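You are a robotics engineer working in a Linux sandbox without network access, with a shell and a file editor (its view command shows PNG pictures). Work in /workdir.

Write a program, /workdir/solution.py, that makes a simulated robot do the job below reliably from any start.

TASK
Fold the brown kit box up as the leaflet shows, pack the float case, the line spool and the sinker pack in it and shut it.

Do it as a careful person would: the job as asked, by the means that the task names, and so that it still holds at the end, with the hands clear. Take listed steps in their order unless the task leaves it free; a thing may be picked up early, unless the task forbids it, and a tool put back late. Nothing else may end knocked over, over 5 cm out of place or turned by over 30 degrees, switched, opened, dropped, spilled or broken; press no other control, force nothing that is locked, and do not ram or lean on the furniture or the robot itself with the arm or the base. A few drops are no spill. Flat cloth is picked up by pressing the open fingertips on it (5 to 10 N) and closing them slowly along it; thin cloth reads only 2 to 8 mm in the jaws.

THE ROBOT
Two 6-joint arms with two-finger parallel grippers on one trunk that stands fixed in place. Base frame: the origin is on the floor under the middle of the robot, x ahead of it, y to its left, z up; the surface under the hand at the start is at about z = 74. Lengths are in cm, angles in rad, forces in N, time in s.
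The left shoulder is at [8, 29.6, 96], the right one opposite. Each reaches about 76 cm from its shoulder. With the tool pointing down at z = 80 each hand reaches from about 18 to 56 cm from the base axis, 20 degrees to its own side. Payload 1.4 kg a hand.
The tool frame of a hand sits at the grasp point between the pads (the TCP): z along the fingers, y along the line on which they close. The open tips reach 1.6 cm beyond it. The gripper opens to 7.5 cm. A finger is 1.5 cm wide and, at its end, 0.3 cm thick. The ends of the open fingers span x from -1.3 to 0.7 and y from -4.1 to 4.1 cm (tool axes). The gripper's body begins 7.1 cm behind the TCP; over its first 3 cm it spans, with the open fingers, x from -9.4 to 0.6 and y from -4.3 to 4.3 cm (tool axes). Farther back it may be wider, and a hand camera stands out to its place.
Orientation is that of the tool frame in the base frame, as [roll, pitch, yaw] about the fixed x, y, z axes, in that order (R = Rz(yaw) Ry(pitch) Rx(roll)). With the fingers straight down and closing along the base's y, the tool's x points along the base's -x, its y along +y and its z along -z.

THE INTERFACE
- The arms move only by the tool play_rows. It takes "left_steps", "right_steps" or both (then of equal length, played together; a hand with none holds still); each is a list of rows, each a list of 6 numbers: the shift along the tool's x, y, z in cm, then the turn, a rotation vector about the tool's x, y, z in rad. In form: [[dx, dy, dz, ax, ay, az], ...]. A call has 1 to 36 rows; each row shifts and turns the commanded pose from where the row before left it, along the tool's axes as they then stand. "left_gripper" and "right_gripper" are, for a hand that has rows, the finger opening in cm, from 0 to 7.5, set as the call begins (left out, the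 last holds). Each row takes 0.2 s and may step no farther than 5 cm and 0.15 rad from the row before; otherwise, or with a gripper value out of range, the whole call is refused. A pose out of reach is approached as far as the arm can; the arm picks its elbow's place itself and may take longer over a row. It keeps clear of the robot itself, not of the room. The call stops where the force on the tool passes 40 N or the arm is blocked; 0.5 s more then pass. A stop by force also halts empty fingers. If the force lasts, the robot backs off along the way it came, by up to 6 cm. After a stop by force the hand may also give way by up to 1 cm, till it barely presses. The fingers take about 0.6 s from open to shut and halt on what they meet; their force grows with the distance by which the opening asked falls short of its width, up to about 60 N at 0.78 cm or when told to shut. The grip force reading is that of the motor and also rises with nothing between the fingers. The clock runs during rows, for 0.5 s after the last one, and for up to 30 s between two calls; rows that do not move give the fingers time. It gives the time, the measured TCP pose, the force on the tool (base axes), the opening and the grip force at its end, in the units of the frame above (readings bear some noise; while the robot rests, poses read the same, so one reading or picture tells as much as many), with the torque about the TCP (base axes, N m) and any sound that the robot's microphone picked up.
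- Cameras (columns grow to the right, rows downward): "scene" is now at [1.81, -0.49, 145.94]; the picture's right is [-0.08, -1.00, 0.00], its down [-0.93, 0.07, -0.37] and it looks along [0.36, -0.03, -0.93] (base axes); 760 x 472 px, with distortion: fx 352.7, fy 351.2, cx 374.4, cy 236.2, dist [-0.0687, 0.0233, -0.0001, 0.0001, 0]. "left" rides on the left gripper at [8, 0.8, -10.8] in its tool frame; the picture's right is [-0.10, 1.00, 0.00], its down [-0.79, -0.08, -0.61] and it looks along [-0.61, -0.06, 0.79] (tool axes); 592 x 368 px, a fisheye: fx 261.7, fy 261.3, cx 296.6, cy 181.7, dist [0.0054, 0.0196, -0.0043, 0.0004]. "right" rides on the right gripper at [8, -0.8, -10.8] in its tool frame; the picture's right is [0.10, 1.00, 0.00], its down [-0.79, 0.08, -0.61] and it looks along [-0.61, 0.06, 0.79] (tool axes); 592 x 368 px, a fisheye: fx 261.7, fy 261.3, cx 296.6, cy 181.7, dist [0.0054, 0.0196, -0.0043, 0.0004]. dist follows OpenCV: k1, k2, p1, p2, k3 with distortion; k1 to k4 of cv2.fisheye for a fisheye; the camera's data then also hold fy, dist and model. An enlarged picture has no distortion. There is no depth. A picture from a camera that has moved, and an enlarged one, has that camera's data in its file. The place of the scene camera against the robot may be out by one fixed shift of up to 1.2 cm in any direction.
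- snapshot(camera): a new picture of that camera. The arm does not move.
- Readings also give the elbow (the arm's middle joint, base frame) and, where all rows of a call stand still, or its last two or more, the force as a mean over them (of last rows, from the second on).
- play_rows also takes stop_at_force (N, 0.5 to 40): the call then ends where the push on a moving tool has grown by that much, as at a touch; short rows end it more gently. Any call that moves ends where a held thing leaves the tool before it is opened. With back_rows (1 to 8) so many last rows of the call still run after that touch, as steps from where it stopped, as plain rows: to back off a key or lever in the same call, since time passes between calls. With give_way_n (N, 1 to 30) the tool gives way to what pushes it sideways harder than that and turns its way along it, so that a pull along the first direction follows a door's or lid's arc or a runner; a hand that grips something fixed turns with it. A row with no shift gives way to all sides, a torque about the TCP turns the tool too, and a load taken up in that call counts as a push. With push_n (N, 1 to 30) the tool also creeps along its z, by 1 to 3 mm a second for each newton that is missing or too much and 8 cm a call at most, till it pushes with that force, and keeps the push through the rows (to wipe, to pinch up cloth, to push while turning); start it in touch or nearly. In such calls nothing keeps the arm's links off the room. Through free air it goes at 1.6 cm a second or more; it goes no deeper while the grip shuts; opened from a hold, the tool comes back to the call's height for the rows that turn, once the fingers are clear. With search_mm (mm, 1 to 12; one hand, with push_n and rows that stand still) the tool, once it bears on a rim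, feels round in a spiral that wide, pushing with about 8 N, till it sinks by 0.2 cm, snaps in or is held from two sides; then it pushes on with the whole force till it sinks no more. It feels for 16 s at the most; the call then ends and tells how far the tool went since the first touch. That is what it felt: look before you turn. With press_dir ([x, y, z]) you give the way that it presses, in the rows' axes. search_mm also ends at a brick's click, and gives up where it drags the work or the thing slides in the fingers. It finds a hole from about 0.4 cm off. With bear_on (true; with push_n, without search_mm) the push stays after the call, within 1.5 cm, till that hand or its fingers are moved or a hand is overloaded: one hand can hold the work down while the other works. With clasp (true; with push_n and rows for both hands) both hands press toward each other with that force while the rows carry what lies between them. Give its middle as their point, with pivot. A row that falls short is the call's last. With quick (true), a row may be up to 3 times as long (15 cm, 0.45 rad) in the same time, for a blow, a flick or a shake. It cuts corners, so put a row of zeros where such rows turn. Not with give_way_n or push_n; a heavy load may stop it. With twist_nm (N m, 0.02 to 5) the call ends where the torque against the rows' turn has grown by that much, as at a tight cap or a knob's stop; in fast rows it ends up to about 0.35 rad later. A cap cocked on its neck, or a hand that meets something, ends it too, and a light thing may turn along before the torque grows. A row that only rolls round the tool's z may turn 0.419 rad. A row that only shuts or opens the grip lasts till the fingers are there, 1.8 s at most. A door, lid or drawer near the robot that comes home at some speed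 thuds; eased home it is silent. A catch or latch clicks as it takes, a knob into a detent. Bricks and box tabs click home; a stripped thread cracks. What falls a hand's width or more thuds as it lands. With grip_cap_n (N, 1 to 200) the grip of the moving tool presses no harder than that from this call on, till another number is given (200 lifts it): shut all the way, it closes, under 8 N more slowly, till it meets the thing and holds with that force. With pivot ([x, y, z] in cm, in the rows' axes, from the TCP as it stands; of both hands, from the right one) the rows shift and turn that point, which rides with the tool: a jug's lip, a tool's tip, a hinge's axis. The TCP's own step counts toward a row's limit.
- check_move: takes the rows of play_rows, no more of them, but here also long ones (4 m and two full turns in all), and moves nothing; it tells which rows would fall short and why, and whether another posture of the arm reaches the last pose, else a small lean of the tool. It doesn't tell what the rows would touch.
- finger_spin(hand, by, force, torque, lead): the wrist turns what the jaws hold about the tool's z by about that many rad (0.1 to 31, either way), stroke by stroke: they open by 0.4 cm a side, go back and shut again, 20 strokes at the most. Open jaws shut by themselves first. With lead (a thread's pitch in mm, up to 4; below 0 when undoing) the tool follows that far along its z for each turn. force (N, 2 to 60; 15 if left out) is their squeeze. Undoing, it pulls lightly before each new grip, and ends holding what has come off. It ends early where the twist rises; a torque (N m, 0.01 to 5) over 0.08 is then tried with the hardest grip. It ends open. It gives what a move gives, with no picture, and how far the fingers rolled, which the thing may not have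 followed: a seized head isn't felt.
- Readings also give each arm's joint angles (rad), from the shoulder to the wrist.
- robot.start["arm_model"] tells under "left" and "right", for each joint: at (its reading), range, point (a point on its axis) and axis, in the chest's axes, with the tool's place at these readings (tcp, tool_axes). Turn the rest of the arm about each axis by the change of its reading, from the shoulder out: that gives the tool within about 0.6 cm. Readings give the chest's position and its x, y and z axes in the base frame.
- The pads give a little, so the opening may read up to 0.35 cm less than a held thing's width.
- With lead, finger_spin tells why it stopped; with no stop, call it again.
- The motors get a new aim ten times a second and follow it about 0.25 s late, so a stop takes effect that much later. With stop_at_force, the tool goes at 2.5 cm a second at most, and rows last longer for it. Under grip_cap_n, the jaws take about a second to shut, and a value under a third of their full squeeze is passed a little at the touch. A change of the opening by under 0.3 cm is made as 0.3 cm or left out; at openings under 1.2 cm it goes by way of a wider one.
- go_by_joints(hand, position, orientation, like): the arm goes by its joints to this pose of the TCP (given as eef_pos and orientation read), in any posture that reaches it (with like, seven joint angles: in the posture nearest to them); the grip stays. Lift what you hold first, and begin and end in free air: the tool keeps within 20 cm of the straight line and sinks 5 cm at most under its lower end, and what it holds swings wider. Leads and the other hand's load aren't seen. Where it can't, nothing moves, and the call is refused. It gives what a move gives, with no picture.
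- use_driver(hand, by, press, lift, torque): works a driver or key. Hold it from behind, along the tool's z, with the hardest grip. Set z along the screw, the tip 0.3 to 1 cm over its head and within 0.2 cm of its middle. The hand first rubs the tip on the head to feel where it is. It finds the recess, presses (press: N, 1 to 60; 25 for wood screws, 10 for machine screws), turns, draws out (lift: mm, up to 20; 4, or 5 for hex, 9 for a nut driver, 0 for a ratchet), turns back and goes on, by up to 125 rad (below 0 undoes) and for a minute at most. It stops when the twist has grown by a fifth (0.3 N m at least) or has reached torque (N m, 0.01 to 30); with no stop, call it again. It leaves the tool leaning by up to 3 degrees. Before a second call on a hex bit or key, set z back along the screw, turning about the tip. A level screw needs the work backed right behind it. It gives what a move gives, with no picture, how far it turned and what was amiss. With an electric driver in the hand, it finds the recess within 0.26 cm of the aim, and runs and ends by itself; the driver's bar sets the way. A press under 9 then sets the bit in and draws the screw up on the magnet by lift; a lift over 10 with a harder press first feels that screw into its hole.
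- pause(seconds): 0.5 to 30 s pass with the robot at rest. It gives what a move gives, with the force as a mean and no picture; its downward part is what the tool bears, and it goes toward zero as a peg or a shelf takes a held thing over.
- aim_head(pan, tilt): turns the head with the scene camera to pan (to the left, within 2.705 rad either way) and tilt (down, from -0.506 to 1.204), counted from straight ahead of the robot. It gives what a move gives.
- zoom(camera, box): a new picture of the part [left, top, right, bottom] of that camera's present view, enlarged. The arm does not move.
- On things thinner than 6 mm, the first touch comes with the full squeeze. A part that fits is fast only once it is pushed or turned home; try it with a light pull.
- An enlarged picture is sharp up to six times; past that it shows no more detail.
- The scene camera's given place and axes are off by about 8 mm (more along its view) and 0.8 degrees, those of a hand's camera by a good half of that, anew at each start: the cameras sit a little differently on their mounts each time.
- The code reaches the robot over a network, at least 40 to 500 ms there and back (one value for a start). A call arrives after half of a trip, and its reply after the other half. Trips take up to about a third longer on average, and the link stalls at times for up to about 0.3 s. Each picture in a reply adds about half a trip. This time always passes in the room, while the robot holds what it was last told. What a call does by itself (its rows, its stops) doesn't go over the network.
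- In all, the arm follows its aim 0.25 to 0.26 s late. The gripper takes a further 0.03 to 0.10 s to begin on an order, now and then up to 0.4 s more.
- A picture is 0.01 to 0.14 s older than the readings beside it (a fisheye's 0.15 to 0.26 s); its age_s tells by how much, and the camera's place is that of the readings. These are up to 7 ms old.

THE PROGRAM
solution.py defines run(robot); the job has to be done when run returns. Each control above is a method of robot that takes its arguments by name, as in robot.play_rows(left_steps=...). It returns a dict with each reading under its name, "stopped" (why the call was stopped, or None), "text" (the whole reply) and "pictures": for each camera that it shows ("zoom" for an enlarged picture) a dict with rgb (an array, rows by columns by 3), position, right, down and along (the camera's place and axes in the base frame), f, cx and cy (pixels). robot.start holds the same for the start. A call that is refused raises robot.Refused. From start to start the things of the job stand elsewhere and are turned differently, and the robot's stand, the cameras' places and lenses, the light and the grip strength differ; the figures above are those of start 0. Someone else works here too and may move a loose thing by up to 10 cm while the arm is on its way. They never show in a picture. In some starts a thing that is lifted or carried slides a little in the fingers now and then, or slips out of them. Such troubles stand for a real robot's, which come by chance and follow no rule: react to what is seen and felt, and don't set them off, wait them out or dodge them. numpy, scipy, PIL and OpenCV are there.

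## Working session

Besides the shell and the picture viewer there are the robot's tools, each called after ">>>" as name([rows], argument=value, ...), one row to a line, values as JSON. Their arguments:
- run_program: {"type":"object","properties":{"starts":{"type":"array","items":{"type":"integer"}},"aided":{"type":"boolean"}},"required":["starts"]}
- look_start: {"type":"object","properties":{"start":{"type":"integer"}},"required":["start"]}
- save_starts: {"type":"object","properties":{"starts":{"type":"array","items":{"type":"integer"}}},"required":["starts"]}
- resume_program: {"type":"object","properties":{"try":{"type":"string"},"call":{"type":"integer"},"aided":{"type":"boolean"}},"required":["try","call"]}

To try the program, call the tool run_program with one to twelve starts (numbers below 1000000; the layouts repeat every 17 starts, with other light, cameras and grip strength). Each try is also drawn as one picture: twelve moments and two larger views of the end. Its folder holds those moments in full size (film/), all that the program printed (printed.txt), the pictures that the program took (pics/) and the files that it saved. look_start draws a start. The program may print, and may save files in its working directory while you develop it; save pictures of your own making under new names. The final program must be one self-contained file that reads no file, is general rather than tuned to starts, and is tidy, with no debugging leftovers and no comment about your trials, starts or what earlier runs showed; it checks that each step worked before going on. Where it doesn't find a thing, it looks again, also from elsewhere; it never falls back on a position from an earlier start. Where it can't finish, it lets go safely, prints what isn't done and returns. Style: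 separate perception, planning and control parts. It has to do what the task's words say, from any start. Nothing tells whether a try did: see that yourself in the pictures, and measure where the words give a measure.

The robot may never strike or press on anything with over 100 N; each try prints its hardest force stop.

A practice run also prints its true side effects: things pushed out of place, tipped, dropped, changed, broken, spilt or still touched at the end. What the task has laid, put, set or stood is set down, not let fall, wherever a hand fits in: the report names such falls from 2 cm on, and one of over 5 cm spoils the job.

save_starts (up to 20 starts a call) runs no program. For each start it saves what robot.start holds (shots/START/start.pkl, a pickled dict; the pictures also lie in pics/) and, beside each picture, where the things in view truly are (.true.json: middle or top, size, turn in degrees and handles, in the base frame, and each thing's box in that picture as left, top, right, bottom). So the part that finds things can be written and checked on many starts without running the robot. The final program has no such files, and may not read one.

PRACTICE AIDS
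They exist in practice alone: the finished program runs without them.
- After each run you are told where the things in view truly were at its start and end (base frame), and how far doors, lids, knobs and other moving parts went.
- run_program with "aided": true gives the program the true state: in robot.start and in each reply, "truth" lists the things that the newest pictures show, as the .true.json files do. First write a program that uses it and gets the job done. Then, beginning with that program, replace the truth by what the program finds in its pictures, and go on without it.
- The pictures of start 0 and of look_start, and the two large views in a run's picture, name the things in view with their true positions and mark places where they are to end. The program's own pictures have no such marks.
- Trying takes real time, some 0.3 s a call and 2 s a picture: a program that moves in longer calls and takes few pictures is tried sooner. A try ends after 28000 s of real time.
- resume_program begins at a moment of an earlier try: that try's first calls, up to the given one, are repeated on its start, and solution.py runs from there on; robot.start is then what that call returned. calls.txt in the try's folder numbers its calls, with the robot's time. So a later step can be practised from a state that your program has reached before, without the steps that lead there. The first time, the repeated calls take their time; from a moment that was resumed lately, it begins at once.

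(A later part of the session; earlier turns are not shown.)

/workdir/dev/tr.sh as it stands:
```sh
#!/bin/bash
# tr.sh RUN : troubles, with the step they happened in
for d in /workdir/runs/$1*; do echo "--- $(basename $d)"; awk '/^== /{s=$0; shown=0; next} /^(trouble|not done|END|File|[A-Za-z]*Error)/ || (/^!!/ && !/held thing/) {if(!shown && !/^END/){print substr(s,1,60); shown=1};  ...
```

>>> run_program(starts=[0,14,1], aided=true)

```text
start 0: the program ran to its end; ended at 784 s after 413 calls; force stops 0; side effects: none; picture: runs/064_start0/film.png
truly, at the start (base frame, cm): brown kit box middle [31.6, 10.2, 74.1], turned -153.0 degrees; float case middle [36.0, 37.2, 74.9], turned -15.0 degrees; brown kit box inside top [31.7, 10.1, 74.3], turned -153.0 degrees; line spool middle [48.9, 38.9, 74.8], turned -88.0 degrees; sinker pack middle [33.6, -32.0, 74.9], turned -76.0 degrees; brown kit box right back ear middle [26.4, -4.3, 74.1], turned to 0.0 degrees (shut 90.0, open 0.0); brown kit box right side middle [21.6, 5.2, 74.1], turned to -0.0 degrees (shut 90.0, open 0.0); brown kit box back wall middle [36.4, 0.6, 74.1], turned to -0.0 degrees (shut 90.0, open 0.0); brown kit box right lid wing middle [32.1, -13.3, 74.1], turned to 0.0 degrees (shut 90.0, open 0.0); brown kit box left front ear middle [36.9, 24.9, 74.1], turned to -0.0 degrees (shut 90.0, open 0.0); brown kit box wall top middle [25.6, 22.4, 74.1], turned to -0.0 degrees (shut 90.0, open 0.0); brown kit box front wall middle [26.8, 19.8, 74.1], turned to -0.0 degrees (shut 90.0, open 0.0); brown kit box inner wall middle [24.3, 24.9, 74.1], turned to -0.0 degrees (shut 90.0, open 0.0); brown kit box lid middle [41.0, -8.5, 74.1], turned to 0.0 degrees (shut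 90.0, open 0.0); brown kit box left side middle [41.7, 15.2, 74.1], turned to 0.0 degrees (shut 90.0, open 0.0); brown kit box right front ear middle [16.8, 14.8, 74.1], turned to -0.0 degrees (shut 90.0, open 0.0)
truly, at the end (base frame, cm): brown kit box middle [39.0, 6.7, 74.1], turned -177.0 degrees; float case middle [39.3, 3.1, 75.2], turned 2.0 degrees; brown kit box inside top [39.0, 6.6, 74.3], turned -177.0 degrees; line spool middle [42.5, 9.7, 75.1], turned 94.0 degrees; sinker pack middle [35.4, 9.3, 75.2], turned -88.0 degrees; brown kit box lid flap middle [39.7, -9.7, 93.2], turned to 72.0 degrees (shut 90.0, open 0.0); brown kit box wall top middle [38.6, 14.6, 79.3], turned to 80.0 degrees (shut 90.0, open 0.0); brown kit box right lid wing middle [31.1, -6.9, 85.9], turned to 80.6 degrees (shut 90.0, open 0.0); brown kit box front wall middle [38.6, 14.9, 76.7], turned to 89.5 degrees (shut 90.0, open 0.0); yellow core pin middle [36.0, -70.9, 75.5], turned -90.0 degrees; brown kit box inner wall middle [38.7, 14.2, 76.9], turned to 99.1 degrees (shut 90.0, open 0.0); brown kit box lid middle [39.7, -8.1, 84.8], turned to 19.9 degrees (shut 90.0, open 0.0); blue core pin middle [36.0, -75.3, 75.5], turned -90.0 degrees; brown kit box right side middle [30.4, 6.3, 76.7], turned to 90.4 degrees (shut 90.0, open 0.0); teal t-shirt middle [62.9, -36.9, 77.8], its own corners (two of the hem, then the upper outer ends) [[72.6, -33.7, 74.7], [63.3, -33.4, 74.5], [56.0, -29.7, 74.8], [66.3, -46.4, 74.5]], the middle of its top edge [53.4, -40.9, 75.5], 23% lying open
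truly, parts that move: brown kit box right back ear turns from 90 (shut) to 0 (open) degrees: 0 at the start, -7 to 154.7 on the way, 91.7 at the end; brown kit box right side turns from 90 (shut) to 0 (open) degrees: -0 at the start, -0 to 139.5 on the way, 90.4 at the end; brown kit box back wall turns from 90 (shut) to 0 (open) degrees: -0 at the start, -2.3 to 91.2 on the way, 82.2 at the end; brown kit box right lid wing turns from 90 (shut) to 0 (open) degrees: 0 at the start, 0 to 145.2 on the way, 80.6 at the end; brown kit box left front ear turns from 90 (shut) to 0 (open) degrees: -0 at the start, -12.1 to 143.1 on the way, 89.6 at the end; brown kit box wall top turns from 90 (shut) to 0 (open) degrees: -0 at the start, -0.1 to 97.4 on the way, 80 at the end; brown kit box front wall turns from 90 (shut) to 0 (open) degrees: -0 at the start, -1.3 to 90.5 on the way, 89.5 at the end; brown kit box inner wall turns from 90 (shut) to 0 (open) degrees: -0 at the start, -0 to 108.6 on the way, 99.1 at the end

start 14: the program ran to its end; ended at 870 s after 472 calls; force stops 0; side effects: none; picture: runs/064_start14/film.png
truly, at the start (base frame, cm): brown kit box middle [37.2, 13.1, 74.1], turned 149.0 degrees; float case middle [28.5, 46.6, 74.9], turned -23.0 degrees; brown kit box inside top [37.2, 13.0, 74.3], turned 149.0 degrees; line spool middle [48.3, 46.6, 74.8], turned -92.0 degrees; sinker pack middle [35.5, -22.8, 74.9], turned -106.0 degrees; brown kit box back wall middle [31.7, 3.9, 74.1], turned to -0.0 degrees (shut 90.0, open 0.0); brown kit box lid middle [26.5, -4.8, 74.1], turned to 0.0 degrees (shut 90.0, open 0.0); brown kit box right lid wing middle [17.6, 0.1, 74.1], turned to 0.0 degrees (shut 90.0, open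 0.0); brown kit box right back ear middle [22.2, 9.7, 74.1], turned to 0.0 degrees (shut 90.0, open 0.0); brown kit box right front ear middle [33.1, 28.1, 74.1], turned to -0.0 degrees (shut 90.0, open 0.0); brown kit box left lid wing middle [35.1, -10.3, 74.1], turned to 0.0 degrees (shut 90.0, open 0.0); brown kit box left back ear middle [41.4, -1.8, 74.1], turned to 0.0 degrees (shut 90.0, open 0.0); brown kit box lid flap middle [21.5, -13.2, 74.1], turned to 0.0 degrees (shut 90.0, open 0.0); brown kit box right side middle [27.6, 18.9, 74.1], turned to 0.0 degrees (shut 90.0, open 0.0); brown kit box left side middle [46.9, 7.4, 74.1], turned to -0.0 degrees (shut 90.0, open 0.0); brown kit box wall top middle [44.2, 24.8, 74.1], turned to -0.0 degrees (shut 90.0, open 0.0)
truly, at the end (base frame, cm): brown kit box middle [38.1, 7.1, 74.1], turned -178.0 degrees; float case middle [37.8, 12.2, 75.2], turned 2.0 degrees; brown kit box inside top [38.1, 7.0, 74.3], turned -178.0 degrees; line spool middle [41.4, 7.5, 75.1], turned 174.0 degrees; sinker pack middle [34.4, 7.1, 75.2], turned -88.0 degrees; yellow core pin middle [36.0, -60.9, 75.5], turned -90.0 degrees; blue core pin middle [36.0, -65.3, 75.5], turned -90.0 degrees; brown kit box wall top middle [37.8, 15.0, 79.3], turned to 77.9 degrees (shut 90.0, open 0.0); brown kit box lid flap middle [38.6, -8.8, 93.4], turned to 70.5 degrees (shut 90.0, open 0.0); brown kit box front wall middle [37.8, 15.3, 76.7], turned to 89.6 degrees (shut 90.0, open 0.0); red core pin middle [36.0, -69.7, 75.4], turned -90.0 degrees; brown kit box inner wall middle [37.9, 14.6, 76.9], turned to 101.1 degrees (shut 90.0, open 0.0); pin board middle [40.7, -65.3, 75.0], turned -90.0 degrees; brown kit box right lid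 wing middle [29.9, -6.1, 86.0], turned to 80.5 degrees (shut 90.0, open 0.0); brown kit box lid middle [38.5, -7.5, 84.9], turned to 21.3 degrees (shut 90.0, open 0.0); brown kit box right side middle [29.5, 6.9, 76.7], turned to 91.1 degrees (shut 90.0, open 0.0)
truly, parts that move: brown kit box back wall turns from 90 (shut) to 0 (open) degrees: -0 at the start, -2.6 to 91.4 on the way, 70.4 at the end; brown kit box lid turns from 90 (shut) to 0 (open) degrees: 0 at the start, 0 to 49.4 on the way, 21.3 at the end; brown kit box right lid wing turns from 90 (shut) to 0 (open) degrees: 0 at the start, 0 to 145.4 on the way, 80.5 at the end; brown kit box right back ear turns from 90 (shut) to 0 (open) degrees: 0 at the start, -6.4 to 155.7 on the way, 92.3 at the end; brown kit box right front ear turns from 90 (shut) to 0 (open) degrees: -0 at the start, -6.3 to 144.4 on the way, 89.6 at the end; brown kit box left lid wing turns from 90 (shut) to 0 (open) degrees: 0 at the start, 0 to 148.2 on the way, 87.6 at the end; brown kit box left back ear turns from 90 (shut) to 0 (open) degrees: 0 at the start, -8.8 to 155.2 on the way, 92 at the end; brown kit box lid flap turns from 90 (shut) to 0 (open) degrees: 0 at the start, -19 to 123 on the way, 70.5 at the end

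start 1: the program ran to its end; ended at 940 s after 609 calls; force stops 0; side effects: none; picture: runs/064_start1/film.png
truly, at the start (base frame, cm): brown kit box middle [51.3, 1.3, 74.1], turned 150.0 degrees; float case middle [47.9, 36.2, 74.9], turned -22.0 degrees; brown kit box inside top [51.3, 1.2, 74.3], turned 150.0 degrees; line spool middle [61.2, 34.4, 74.8], turned -76.0 degrees; sinker pack middle [52.6, -32.9, 74.9], turned -75.0 degrees; brown kit box lid flap middle [36.0, -25.2, 74.1], turned to 0.0 degrees (shut 90.0, open 0.0); yellow core pin middle [51.0, -70.9, 75.5], turned -90.0 degrees; brown kit box left lid wing middle [49.5, -22.2, 74.1], turned to 0.0 degrees (shut 90.0, open 0.0); blue core pin middle [51.0, -75.3, 75.5], turned -90.0 degrees; brown kit box lid middle [40.9, -16.8, 74.1], turned to -0.0 degrees (shut 90.0, open 0.0); red core pin middle [51.0, -79.7, 75.4], turned -90.0 degrees; pin board middle [55.7, -75.3, 75.0], turned -90.0 degrees; brown kit box right lid wing middle [31.9, -12.0, 74.1], turned to 0.0 degrees (shut 90.0, open 0.0); brown kit box left back ear middle [55.7, -13.5, 74.1], turned to 0.0 degrees (shut 90.0, open 0.0)
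truly, at the end (base frame, cm): brown kit box middle [39.3, 5.8, 74.1], turned -177.0 degrees; float case middle [39.2, 2.1, 75.2], turned 4.0 degrees; brown kit box inside top [39.3, 5.6, 74.3], turned -177.0 degrees; line spool middle [42.9, 10.4, 75.1], turned -130.0 degrees; sinker pack middle [35.6, 8.1, 75.2], turned 3.0 degrees; brown kit box lid flap middle [40.3, -10.5, 93.3], turned to 69.6 degrees (shut 90.0, open 0.0); brown kit box right lid wing middle [31.5, -7.8, 85.9], turned to 77.6 degrees (shut 90.0, open 0.0); brown kit box wall top middle [38.8, 13.6, 79.3], turned to 81.4 degrees (shut 90.0, open 0.0); brown kit box front wall middle [38.8, 13.9, 76.7], turned to 89.5 degrees (shut 90.0, open 0.0); brown kit box lid middle [40.2, -8.9, 84.9], turned to 20.5 degrees (shut 90.0, open 0.0); brown kit box inner wall middle [38.8, 13.2, 76.8], turned to 97.7 degrees (shut 90.0, open 0.0); brown kit box right side middle [30.6, 5.3, 76.7], turned to 89.0 degrees (shut 90.0, open 0.0); brown kit box left lid wing middle [48.4, -6.8, 85.9], turned to 84.5 degrees (shut 90.0, open 0.0)
truly, parts that move: brown kit box lid flap turns from 90 (shut) to 0 (open) degrees: 0 at the start, -19.1 to 122.2 on the way, 69.6 at the end; brown kit box left lid wing turns from 90 (shut) to 0 (open) degrees: 0 at the start, -0.7 to 143.4 on the way, 84.5 at the end; brown kit box lid turns from 90 (shut) to 0 (open) degrees: -0 at the start, -0 to 49.1 on the way, 20.5 at the end; brown kit box right lid wing turns from 90 (shut) to 0 (open) degrees: 0 at the start, 0 to 145.9 on the way, 77.6 at the end; brown kit box left back ear turns from 90 (shut) to 0 (open) degrees: 0 at the start, -11.7 to 156.1 on the way, 92.4 at the end; brown kit box right front ear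 turns from 90 (shut) to 0 (open) degrees: -0 at the start, -7.8 to 143.9 on the way, 89.6 at the end; brown kit box right side turns from 90 (shut) to 0 (open) degrees: 0 at the start, 0 to 139.9 on the way, 89 at the end; brown kit box front wall turns from 90 (shut) to 0 (open) degrees: -0 at the start, -1.5 to 90.5 on the way, 89.5 at the end
```

```bash
cd /workdir; dev/tr.sh 064
```

```text
--- 064_start0
== 19 shut the lid #352 695s (38.8,3.0,180) F=90 T=79 I=100 
   trouble: the wings have not gone in
   trouble: the wings have not gone in
   trouble: the box does not look as it should
   trouble: the box does not look as it should
   not done: shut the lid
   END 413 781s cpu 31 F=90 T=80 I=99 B=46 L=20 fl=72 s+=90 w+=81 fe+=90 be+=92 s-=89 w-=88 fe-=90 be-=92 B[39.0 6.7]183
--- 064_start1
== 2 fold side wall +1 #42 75s (51.3,1.5,150)  B[51.3 1.3]15
   trouble: the lid has not come up
   trouble: the lid has not come up
== 14 fold the flap #330 593s (39.3,-0.1,150) F=90 T=80 I=10
   !! 340 right hand out of reach, approached as far as the arm can: row 20 (row 20: the arm would meet the other arm; s [1 -1 -0] [-1 -0 1]
   trouble: right hand out of reach
   !! 342 right hand out of reach, approached as far as the arm can: row 1 (row 1: the arm would meet the other arm; sho [-0 -1 0] [0 -0 0]
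   !! 344 left hand out of reach, approached as far as the arm can: row 1 (row 1: the arm would meet the other arm; shor [0 -1 -1] [-0 -1 1]
   !! 345 left hand out of reach, approached as far as the arm can: row 1 (row 1: the arm would meet the other arm; shor [1 1 0] [1 -0 1]
   !! 346 right hand out of reach, approached as far as the arm can: row 1 (row 1: the arm would meet the other arm; sho [1 1 -1] [0 -0 0]
   !! 369 right hand out of reach, approached as far as the arm can: row 14 (row 14: the arm would meet the other arm; s [-2 0 1] [-1 -1 1]
   trouble: right hand out of reach
   !! 371 right hand out of reach, approached as far as the arm can: row 1 (row 1: the arm would meet the other arm; sho [0 -1 0] [-1 -1 2]
   !! 373 left hand out of reach, approached as far as the arm can: row 1 (row 1: the arm would meet the other arm; shor [0 -1 0] [-0 -0 0]
   !! 374 left hand out of reach, approached as far as the arm can: row 1 (row 1: the arm would meet the other arm; shor [1 -0 -1] [-0 -1 1]
   !! 375 right hand out of reach, approached as far as the arm can: row 1 (row 1: the arm would meet the other arm; sho [-0 -1 0] [-0 -1 -0]
   trouble: no way to take the flap
== 19 shut the lid #494 791s (38.7,-3.1,180) F=90 T=81 I=98 
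   trouble: the wings have not gone in
   trouble: the wings have not gone in
   trouble: the wings have not gone in
   trouble: the wings have not gone in
   not done: shut the lid
   END 609 940s cpu 43 F=90 T=81 I=98 B=46 L=20 fl=70 s+=89 w+=78 fe+=90 be+=92 s-=89 w-=84 fe-=90 be-=92 B[39.3 5.8]183
--- 064_start14
== 19 shut the lid #411 781s (38.3,0.8,180) F=90 T=78 I=101 
   trouble: the wings have not gone in
   trouble: the box does not look as it should
   trouble: the box does not look as it should
   trouble: the box does not look as it should
   not done: shut the lid
   END 472 867s cpu 35 F=90 T=78 I=101 B=46 L=21 fl=70 s+=91 w+=80 fe+=90 be+=92 s-=89 w-=88 fe-=90 be-=92 B[38.1 7.1]182
```

```bash
cd /workdir; for s in 0 1 14; do echo "--- $s"; awk '/^== 19 /{p=1} p{print} p&&/^trouble/{exit}' runs/064_start$s/log.txt | cut -c1-190; done
```

```text
--- 0
== 19 shut the lid #352 695s (38.8,3.0,180) F=90 T=79 I=100 B=31 L=18 fl=72 s+=91 w+=86 fe+=90 be+=91 s-=89 w-=88 fe-=90 be-=92 B[38.7 2.8]179
  #353 703s r30[-0.2 17.5 4.4] F[0 -0 0] w0.0/46 
 look #356 mis0 err [-0.1 -0.1 -0.0][0 0 0]  | prior [-0.1 -0.2 0.0][0 0 0] 
  #357 707s l12[-0.2 -11.2 4.0] F[-0 1 -0] w0.0/45 
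 look #360 mis0 err [-0.1 -0.2 0.0][0 0 0]  | prior [-0.1 -0.1 0.0][0 0 0] 
  #361 710s l4[-0.2 -8.8 4.1] F[1 -0 -0] w0.0/44 
  #362 712s r3[-0.3 14.2 4.3] F[1 0 0] w0.0/46 
  #363 715s l14[-0.1 -8.3 4.4] F[-1 7 1] w0.0/44 r14[-0.2 8.1 5.2] F[-1 -8 -2] w0.0/46 B=91 B[38.7 2.7]180
  #364 717s r1[-0.1 7.6 5.7] F[1 -7 0] w2.5/1 L=33 be+=94 be-=94 B[38.7 2.9]180
  #365 718s r1[0.0 7.0 6.6] F[0 -6 0] w5.0/1 I=100 L=30
  #366 720s r1[0.1 6.5 7.6] F[-0 -7 0] w7.5/1 L=28 B[38.7 2.9]179
  #367 724s r18[0.2 6.7 7.7] F[-2 -13 -7] w7.5/0 L=40 w+=84 be+=109 be-=109 B[39.2 3.6]181
  #368 726s l4[0.0 -8.4 3.7] F[-1 2 -0] w0.0/45 r4[0.2 6.8 7.6] F[1 -7 -10] w7.5/0  B[39.2 3.9]181
 look #371 mis0 err [-0.0 -0.1 -0.0][0 0 -0] be+-18 be--18 | prior [0.5 1.0 0.0][0 0 -2] L+26 be+
trouble: the wings have not gone in
--- 1
== 19 shut the lid #494 791s (38.7,-3.1,180) F=90 T=81 I=98 B=26 L=17 fl=70 s+=91 w+=86 fe+=90 be+=91 s-=89 w-=85 fe-=90 be-=92 B[38.8 -3.2]180
  #495 797s r20[-0.1 19.1 4.2] F[0 -0 0] w0.0/37 
 look #498 mis0 err [0.0 -0.1 -0.0][0 -0 0] w-+5 be-+4 | prior [0.2 -0.1 0.0][0 0 0] L+5 be-+
  #499 801s l13[-0.1 -11.1 4.1] F[0 -0 1] w0.0/40 
 look #502 mis0 err [0.2 -0.3 0.0][0 0 -0] be-+4 | prior [0.0 -0.1 0.0][0 0 0] w-+5 be-
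  #503 803s l4[-0.1 -8.8 4.0] F[-1 0 0] w0.0/39 
  #504 804s r4[0.1 14.2 4.1] F[2 -1 0] w0.0/37 B=31
  #505 808s l14[-0.0 -8.3 4.5] F[-0 7 -0] w0.0/40 r14[0.1 8.0 5.1] F[0 -9 -0] w0.0/37 F=90 B=90 L=19 B[38.9 -3.2]179
  #506 809s r1[0.2 7.5 5.8] F[1 -7 0] w2.5/2 L=30 be+=94 be-=94 B[38.9 -3.1]179
  #507 810s r1[0.3 7.0 6.8] F[1 -5 0] w5.0/1 L=28 B[39.0 -3.1]179
  #508 811s r1[0.3 6.5 7.9] F[0 -6 0] w7.5/0 L=26 B[39.0 -3.2]179
  #509 816s r18[0.5 6.4 7.6] F[-3 -15 -10] w7.4/0 L=40 w+=84 be+=108 be-=108 B[39.4 -2.6]180
  #510 817s l4[0.3 -8.5 3.8] F[1 2 0] w0.0/40 r4[0.5 6.7 7.4] F[-2 -6 -9] w7.5/0 F=90 be-=109 B[39.4 -2.3]181
 look #513 mis0 err [0.1 -0.2 -0.0][-0 -0 -0] be+-17 be--13 | prior [0.8 0.6 0.0][0 0 -1] L+26 be+
trouble: the wings have not gone in
--- 14
== 19 shut the lid #411 781s (38.3,0.8,180) F=90 T=78 I=101 B=28 L=19 fl=71 s+=91 w+=86 fe+=90 be+=92 s-=89 w-=88 fe-=90 be-=91 B[38.4 0.7]180
  #412 789s r32[-0.4 18.7 4.7] F[1 -0 -0] w0.0/39 
 look #415 mis0 err [0.2 0.1 -0.0][-0 0 0] fl-7 | prior [0.1 -0.1 0.0][0 0 0] fl-7
  #416 794s l13[0.2 -10.9 4.1] F[-2 -0 0] w0.0/34 
 look #419 mis0 err [0.1 0.1 0.0][-0 0 0] fl-6 | prior [0.2 0.1 0.0][0 0 0] fl-7
  #420 796s l4[0.1 -8.6 4.0] F[-0 0 -0] w0.0/35 
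  #421 798s r3[-0.0 14.3 4.0] F[0 -2 -0] w0.0/39 B=30
  #422 801s l14[-0.1 -8.1 4.5] F[-0 6 0] w0.0/35 r14[-0.2 8.1 4.3] F[-0 -6 -0] w0.0/39 B=90 B[38.3 0.4]180
  #423 802s r1[-0.1 8.3 4.5] F[1 -9 1] w2.5/0 L=29 be+=95 be-=95 B[38.4 0.9]180/2
  #424 804s r1[0.1 7.1 6.5] F[1 -6 0] w5.0/1 L=30 be+=97 be-=97 B[38.3 0.8]180
  #425 805s r1[-0.1 6.5 7.7] F[0 -6 0] w7.5/1 L=28 B[38.3 0.7]180
  #426 809s r18[0.2 6.6 7.5] F[-1 -15 -10] w7.5/0 L=40 w+=84 be+=109 be-=109 B[38.7 1.4]181
  #427 811s l4[0.2 -8.2 3.7] F[-0 4 -0] w0.0/35 r4[0.2 6.8 7.4] F[0 -9 -10] w7.5/0  B[38.8 1.7]181
 look #430 mis0 err [0.1 0.1 0.0][-0 0 0] be+-18 be--18 | prior [0.6 1.1 0.0][0 0 -1] L+26 fl-
trouble: the wings have not gone in
```

```bash
cd /workdir; wc -l src/*.py; ls dev runs | head -120
```

```text
   103 src/a_geom.py
   129 src/b_box.py
   366 src/c_vision.py
   120 src/d_kin.py
   818 src/e_plan.py
   114 src/f_arm.py
    32 src/g_eyes.py
   218 src/h_job.py
   131 src/i_seeing.py
   373 src/j_steps.py
    28 src/k_run.py
  2432 total
dev:
addcal.py
b.sh
brief.sh
data.py
dbg.py
e1.py
e2.py
e3.py
e4.py
e5.py
e6.py
e7.py
e8.py
e9.py
ed.py
fake.py
kin0.py
last.sh
lib0.py
mont.py
off.py
start0.py
t1.py
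t10.py
t11.py
t12.py
t13.py
t14.py
t15.py
t16.py
t17.py
t18.py
t19.py
t2.py
t20.py
t21.py
t22.py
t23.py
t24.py
t25.py
t26.py
t27.py
t28.py
t29.py
t3.py
t30.py
t31.py
t32.py
t33.py
t34.py
t35.py
t36.py
t37.py
t38.py
t39.py
t4.py
t40.py
t41.py
t42.py
t5.py
t6.py
t7.py
t8.py
t9.py
tops.pkl
tr.sh
util.py
vis0.py
x1.py
x10.py
x11.py
x12.py
x13.py
x2.py
x3.py
x4.py
x5.py
x6.py
x7.py
x8.py
x9.py

runs:
002_start1
003_start1
004_start3
005_start3
006_start3
007_start3
008_start3
009_start3
010_start3
011_start3
012_start3
013_start3
014_start3
015_start3
016_start3
017_start3
018_start3
019_start3
020_start3
021_start3
022_start3
023_start3
024_start3
025_start13
025_start3
025_start7
026_start13
026_start3
027_start3
028_start3
029_start3
030_start3
031_start3
032_start3
033_start3
034_start3
```

```bash
cd /workdir; cat src/a_geom.py src/b_box.py
```

```text
import contextlib
import copy
import functools
import itertools
import re

import cv2
import numpy as np
from scipy.ndimage import binary_fill_holes
from scipy.optimize import least_squares
from scipy.sparse.csgraph import dijkstra
from scipy.spatial.transform import Rotation

# ======================================================================================
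# Geometry helpers.  A pose is a pair (position, rotation matrix); lengths are in cm.
# ======================================================================================

HANDS = ("left", "right")
UP = np.array([0.0, 0.0, 1.0])
TABLE_Z = 74.0


class Trouble(Exception):
    """A step could not be done or did not have its effect."""


class NoWay(Trouble):
    """The hands cannot get at a thing where it stands."""


def other(hand):
    return "right" if hand == "left" else "left"


def vec(*values):
    return np.array(values, float)


def cross(a, b):
    return vec(a[1] * b[2] - a[2] * b[1], a[2] * b[0] - a[0] * b[2], a[0] * b[1] - a[1] * b[0])


def unit(v):
    return np.asarray(v, float) / np.linalg.norm(v)


def sind(degrees):
    return np.sin(np.radians(degrees))


def cosd(degrees):
    return np.cos(np.radians(degrees))


def rot(w):
    """Rotation matrix of a rotation vector."""
    return cv2.Rodrigues(np.asarray(w, float))[0]


def turn(axis, degrees):
    return rot(unit(axis) * np.radians(degrees))


def rotvec(R):
    return Rotation.from_matrix(R).as_rotvec()


def frame(z, x):
    """Rotation whose z axis is `z` and whose x axis is as near to `x` as can be."""
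    z = unit(z)
    x = unit(np.asarray(x, float) - z * (z @ x))
    return np.array([x, cross(z, x), z]).T


def straight(a, b, step=3.0, angle=0.12, rows=1):
    """Evenly spaced poses from `a` (left out) to `b`."""
    w = rotvec(a[1].T @ b[1])
    n = max(rows, int(np.ceil(max(np.linalg.norm(b[0] - a[0]) / step, np.linalg.norm(w) / angle))))
    return [(a[0] + (b[0] - a[0]) * i / n, a[1] @ rot(w * i / n)) for i in range(1, n + 1)]


def apart(a, b):
    """How unlike two poses are: their distance, and 1 cm for each 6 degrees between them."""
    return np.linalg.norm(a[0] - b[0]) + 10 * np.linalg.norm(rotvec(a[1].T @ b[1]))


def tool_at(point, R, on_tool=(0.0, 0.0, 1.6)):
    """Tool pose that brings the tool's point `on_tool` (default: the fingertips) to `point`."""
    return np.asarray(point, float) - R @ np.asarray(on_tool, float), R


def shifted(pose, by):
    return pose[0] + by, pose[1]


def carried(pose, before, after):
    """A pose, changed as much as `after` differs from `before`."""
    return pose[0] + after[0] - before[0], after[1] @ before[1].T @ pose[1]


def backed(pose, distance):
    return pose[0] - distance * pose[1][:, 2], pose[1]


# ======================================================================================
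# The kit box.  Its frame: origin on the table under the base's middle, v toward the lid,
# u across, z up.  Panels are given as they lie in the flat blank; angles are in degrees.
# ======================================================================================

CARD = 0.3


def _panels():
    """name -> (parent, a point of the crease, direction away from the crease, outline)."""
    def mirrored(half):
        return half + [(-u, v) for u, v in half[::-1]]

    table = {
        "base": (None, (0, 0), (0, 1), mirrored([(8.65, -8.15), (8.65, 8.15)])),
        "front": ("base", (0, -8.15), (0, -1), mirrored([(8.8, -13.25), (8.8, -8.15)])),
        "top": ("front", (0, -13.25), (0, -1), mirrored([(8.4, -13.93), (8.4, -13.25)])),
        "inner": ("top", (0, -13.93), (0, -1), mirrored(
            [(3.05, -18.93), (3.15, -19.22), (6.4, -19.22), (6.5, -18.93), (8.1, -18.93), (8.4, -13.93)])),
        "back": ("base", (0, 8.15), (0, 1), mirrored([(8.65, 8.15), (8.65, 13.26)])),
        "lid": ("back", (0, 13.26), (0, 1), mirrored([(8.3, 13.26), (8.3, 28.55)])),
        "flap": ("lid", (0, 28.55), (0, 1), mirrored([(7.75, 28.55), (6.6, 33.0)])),
    }
    wall = [(8.65, -7.9), (13.77, -7.9), (13.77, 7.9), (8.65, 7.9)]
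    ear = [(8.97, 7.82), (13.6, 7.82), (13.6, 11.8), (12.65, 13.8), (8.97, 13.8)]
    wing = [(8.2, 13.95), (9.3, 14.15), (10.2, 14.75), (11.4, 16.4), (12.55, 18.75), (12.55, 26.35), (8.2, 28.0)]
    for s, tag in ((1, "+"), (-1, "-")):
        table["side" + tag] = ("base", (8.65 * s, 0), (s, 0), [(s * u, v) for u, v in wall])
        table["wing" + tag] = ("lid", (8.2 * s, 22), (s, 0), [(s * u, v) for u, v in wing])
        for e, end in ((-1, "front"), (1, "back")):
            table[f"{end} ear{tag}"] = ("side" + tag, (11.3 * s, 7.82 * e), (0, e), [(s * u, e * v) for u, v in ear])
    return {name: (parent, vec(*at, CARD / 2), vec(*out, 0), np.array(outline, float))
            for name, (parent, at, out, outline) in table.items()}


PANELS = _panels()
CREASES = [name for name in PANELS if name != "base"]


def _solid(outline):
    """A panel as half-spaces: its two faces first, then the sides of its convex hull."""
    hull = cv2.convexHull(outline.astype(np.float32))[:, 0].astype(float)
    side = np.roll(hull, -1, 0) - hull
    out = np.column_stack([side[:, 1], -side[:, 0], 0 * side[:, 0]]) / np.linalg.norm(side, axis=1)[:, None]
    return np.vstack([UP, -UP, out]), np.r_[CARD, 0, (out[:, :2] * hull).sum(1)]


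SOLIDS = {name: _solid(outline) for name, (*_, outline) in PANELS.items()}


class Box:
    """Pose of the base and angles of all creases."""

    def __init__(self, origin, R, angles=None):
        self.origin, self.R = np.asarray(origin, float), R
        self.angles = dict(angles or dict.fromkeys(CREASES, 0.0))
        self.placed = {"base": (self.origin, R)}

    @classmethod
    def on_table(cls, x, y, yaw, angles=None):
        return cls((x, y, TABLE_Z), turn(UP, yaw), angles)

    @property
    def yaw(self):
        return np.degrees(np.arctan2(self.R[1, 0] - self.R[0, 1], self.R[0, 0] + self.R[1, 1]))

    def point(self, *uvz):
        return self.origin + self.R @ vec(*uvz)

    def way(self, *uvz):
        return self.R @ vec(*uvz)

    def local(self, points):
        return (points - self.origin) @ self.R

    def folded(self, angles):
        return Box(self.origin, self.R, {**self.angles, **angles})

    def moved(self, by=(0, 0, 0), R=np.eye(3), about=None):
        about = self.origin if about is None else about
        return Box(about + R @ (self.origin - about) + by, R @ self.R, self.angles)

    def place(self, name):
        """The shift and rotation that take a panel from the flat blank to where it is."""
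        if name not in self.placed:
            parent, at, out, _ = PANELS[name]
            shift, R = self.place(parent)
            folded = R @ rot(vec(out[1], -out[0], 0) * np.radians(self.angles[name]))
            self.placed[name] = (shift + R @ at - folded @ at, folded)
        return self.placed[name]

    @property
    def placements(self):
        return {name: self.place(name) for name in PANELS}

    def on_panel(self, panel, u, v, z=CARD / 2):
        shift, R = self.place(panel)
        return shift + R @ vec(u, v, z)

    def solids(self):
        """The corners of each panel."""
        return [shift + PANELS[name][3] @ R[:, :2].T + R[:, 2] * CARD / 2 for name, (shift, R) in self.placements.items()]

    def hinge_axes(self):
        return np.array([self.place(name)[1] @ cross(PANELS[name][2], UP) for name in CREASES])

    def distance(self, points, without=()):
        """Roughly how far each point is from the nearest panel."""
        return np.min([((points - shift) @ (R @ SOLIDS[name][0].T) - SOLIDS[name][1]).max(1)
                       for name, (shift, R) in self.placements.items() if name not in without], 0)

    def toward(self, goal, share):
        R = rot(rotvec(goal.R @ self.R.T) * share) @ self.R
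        return Box(self.origin + (goal.origin - self.origin) * share, R,
                   {name: a + (goal.angles[name] - a) * share for name, a in self.angles.items()})

    def levelled(self):
        return Box.on_table(*self.origin[:2], self.yaw, self.angles)

    def rolled(self, side, degrees):
        """Tipped on the table about a line along v, so that the given side goes up."""
        low = "side+" if side * degrees < 0 else "side-"
        u = (13.77 if degrees > 0 and self.angles[low] < 20 else 8.8) * (1 if low == "side+" else -1)
        return self.moved(R=turn(self.way(0, -side, 0), degrees), about=self.point(u, 0, 0))

    def pitched(self, degrees):
        """Tipped on the table about the lid's crease, so that the front goes up."""
        return self.moved(R=turn(self.way(-1, 0, 0), degrees), about=self.point(0, 13.26, 0))
```

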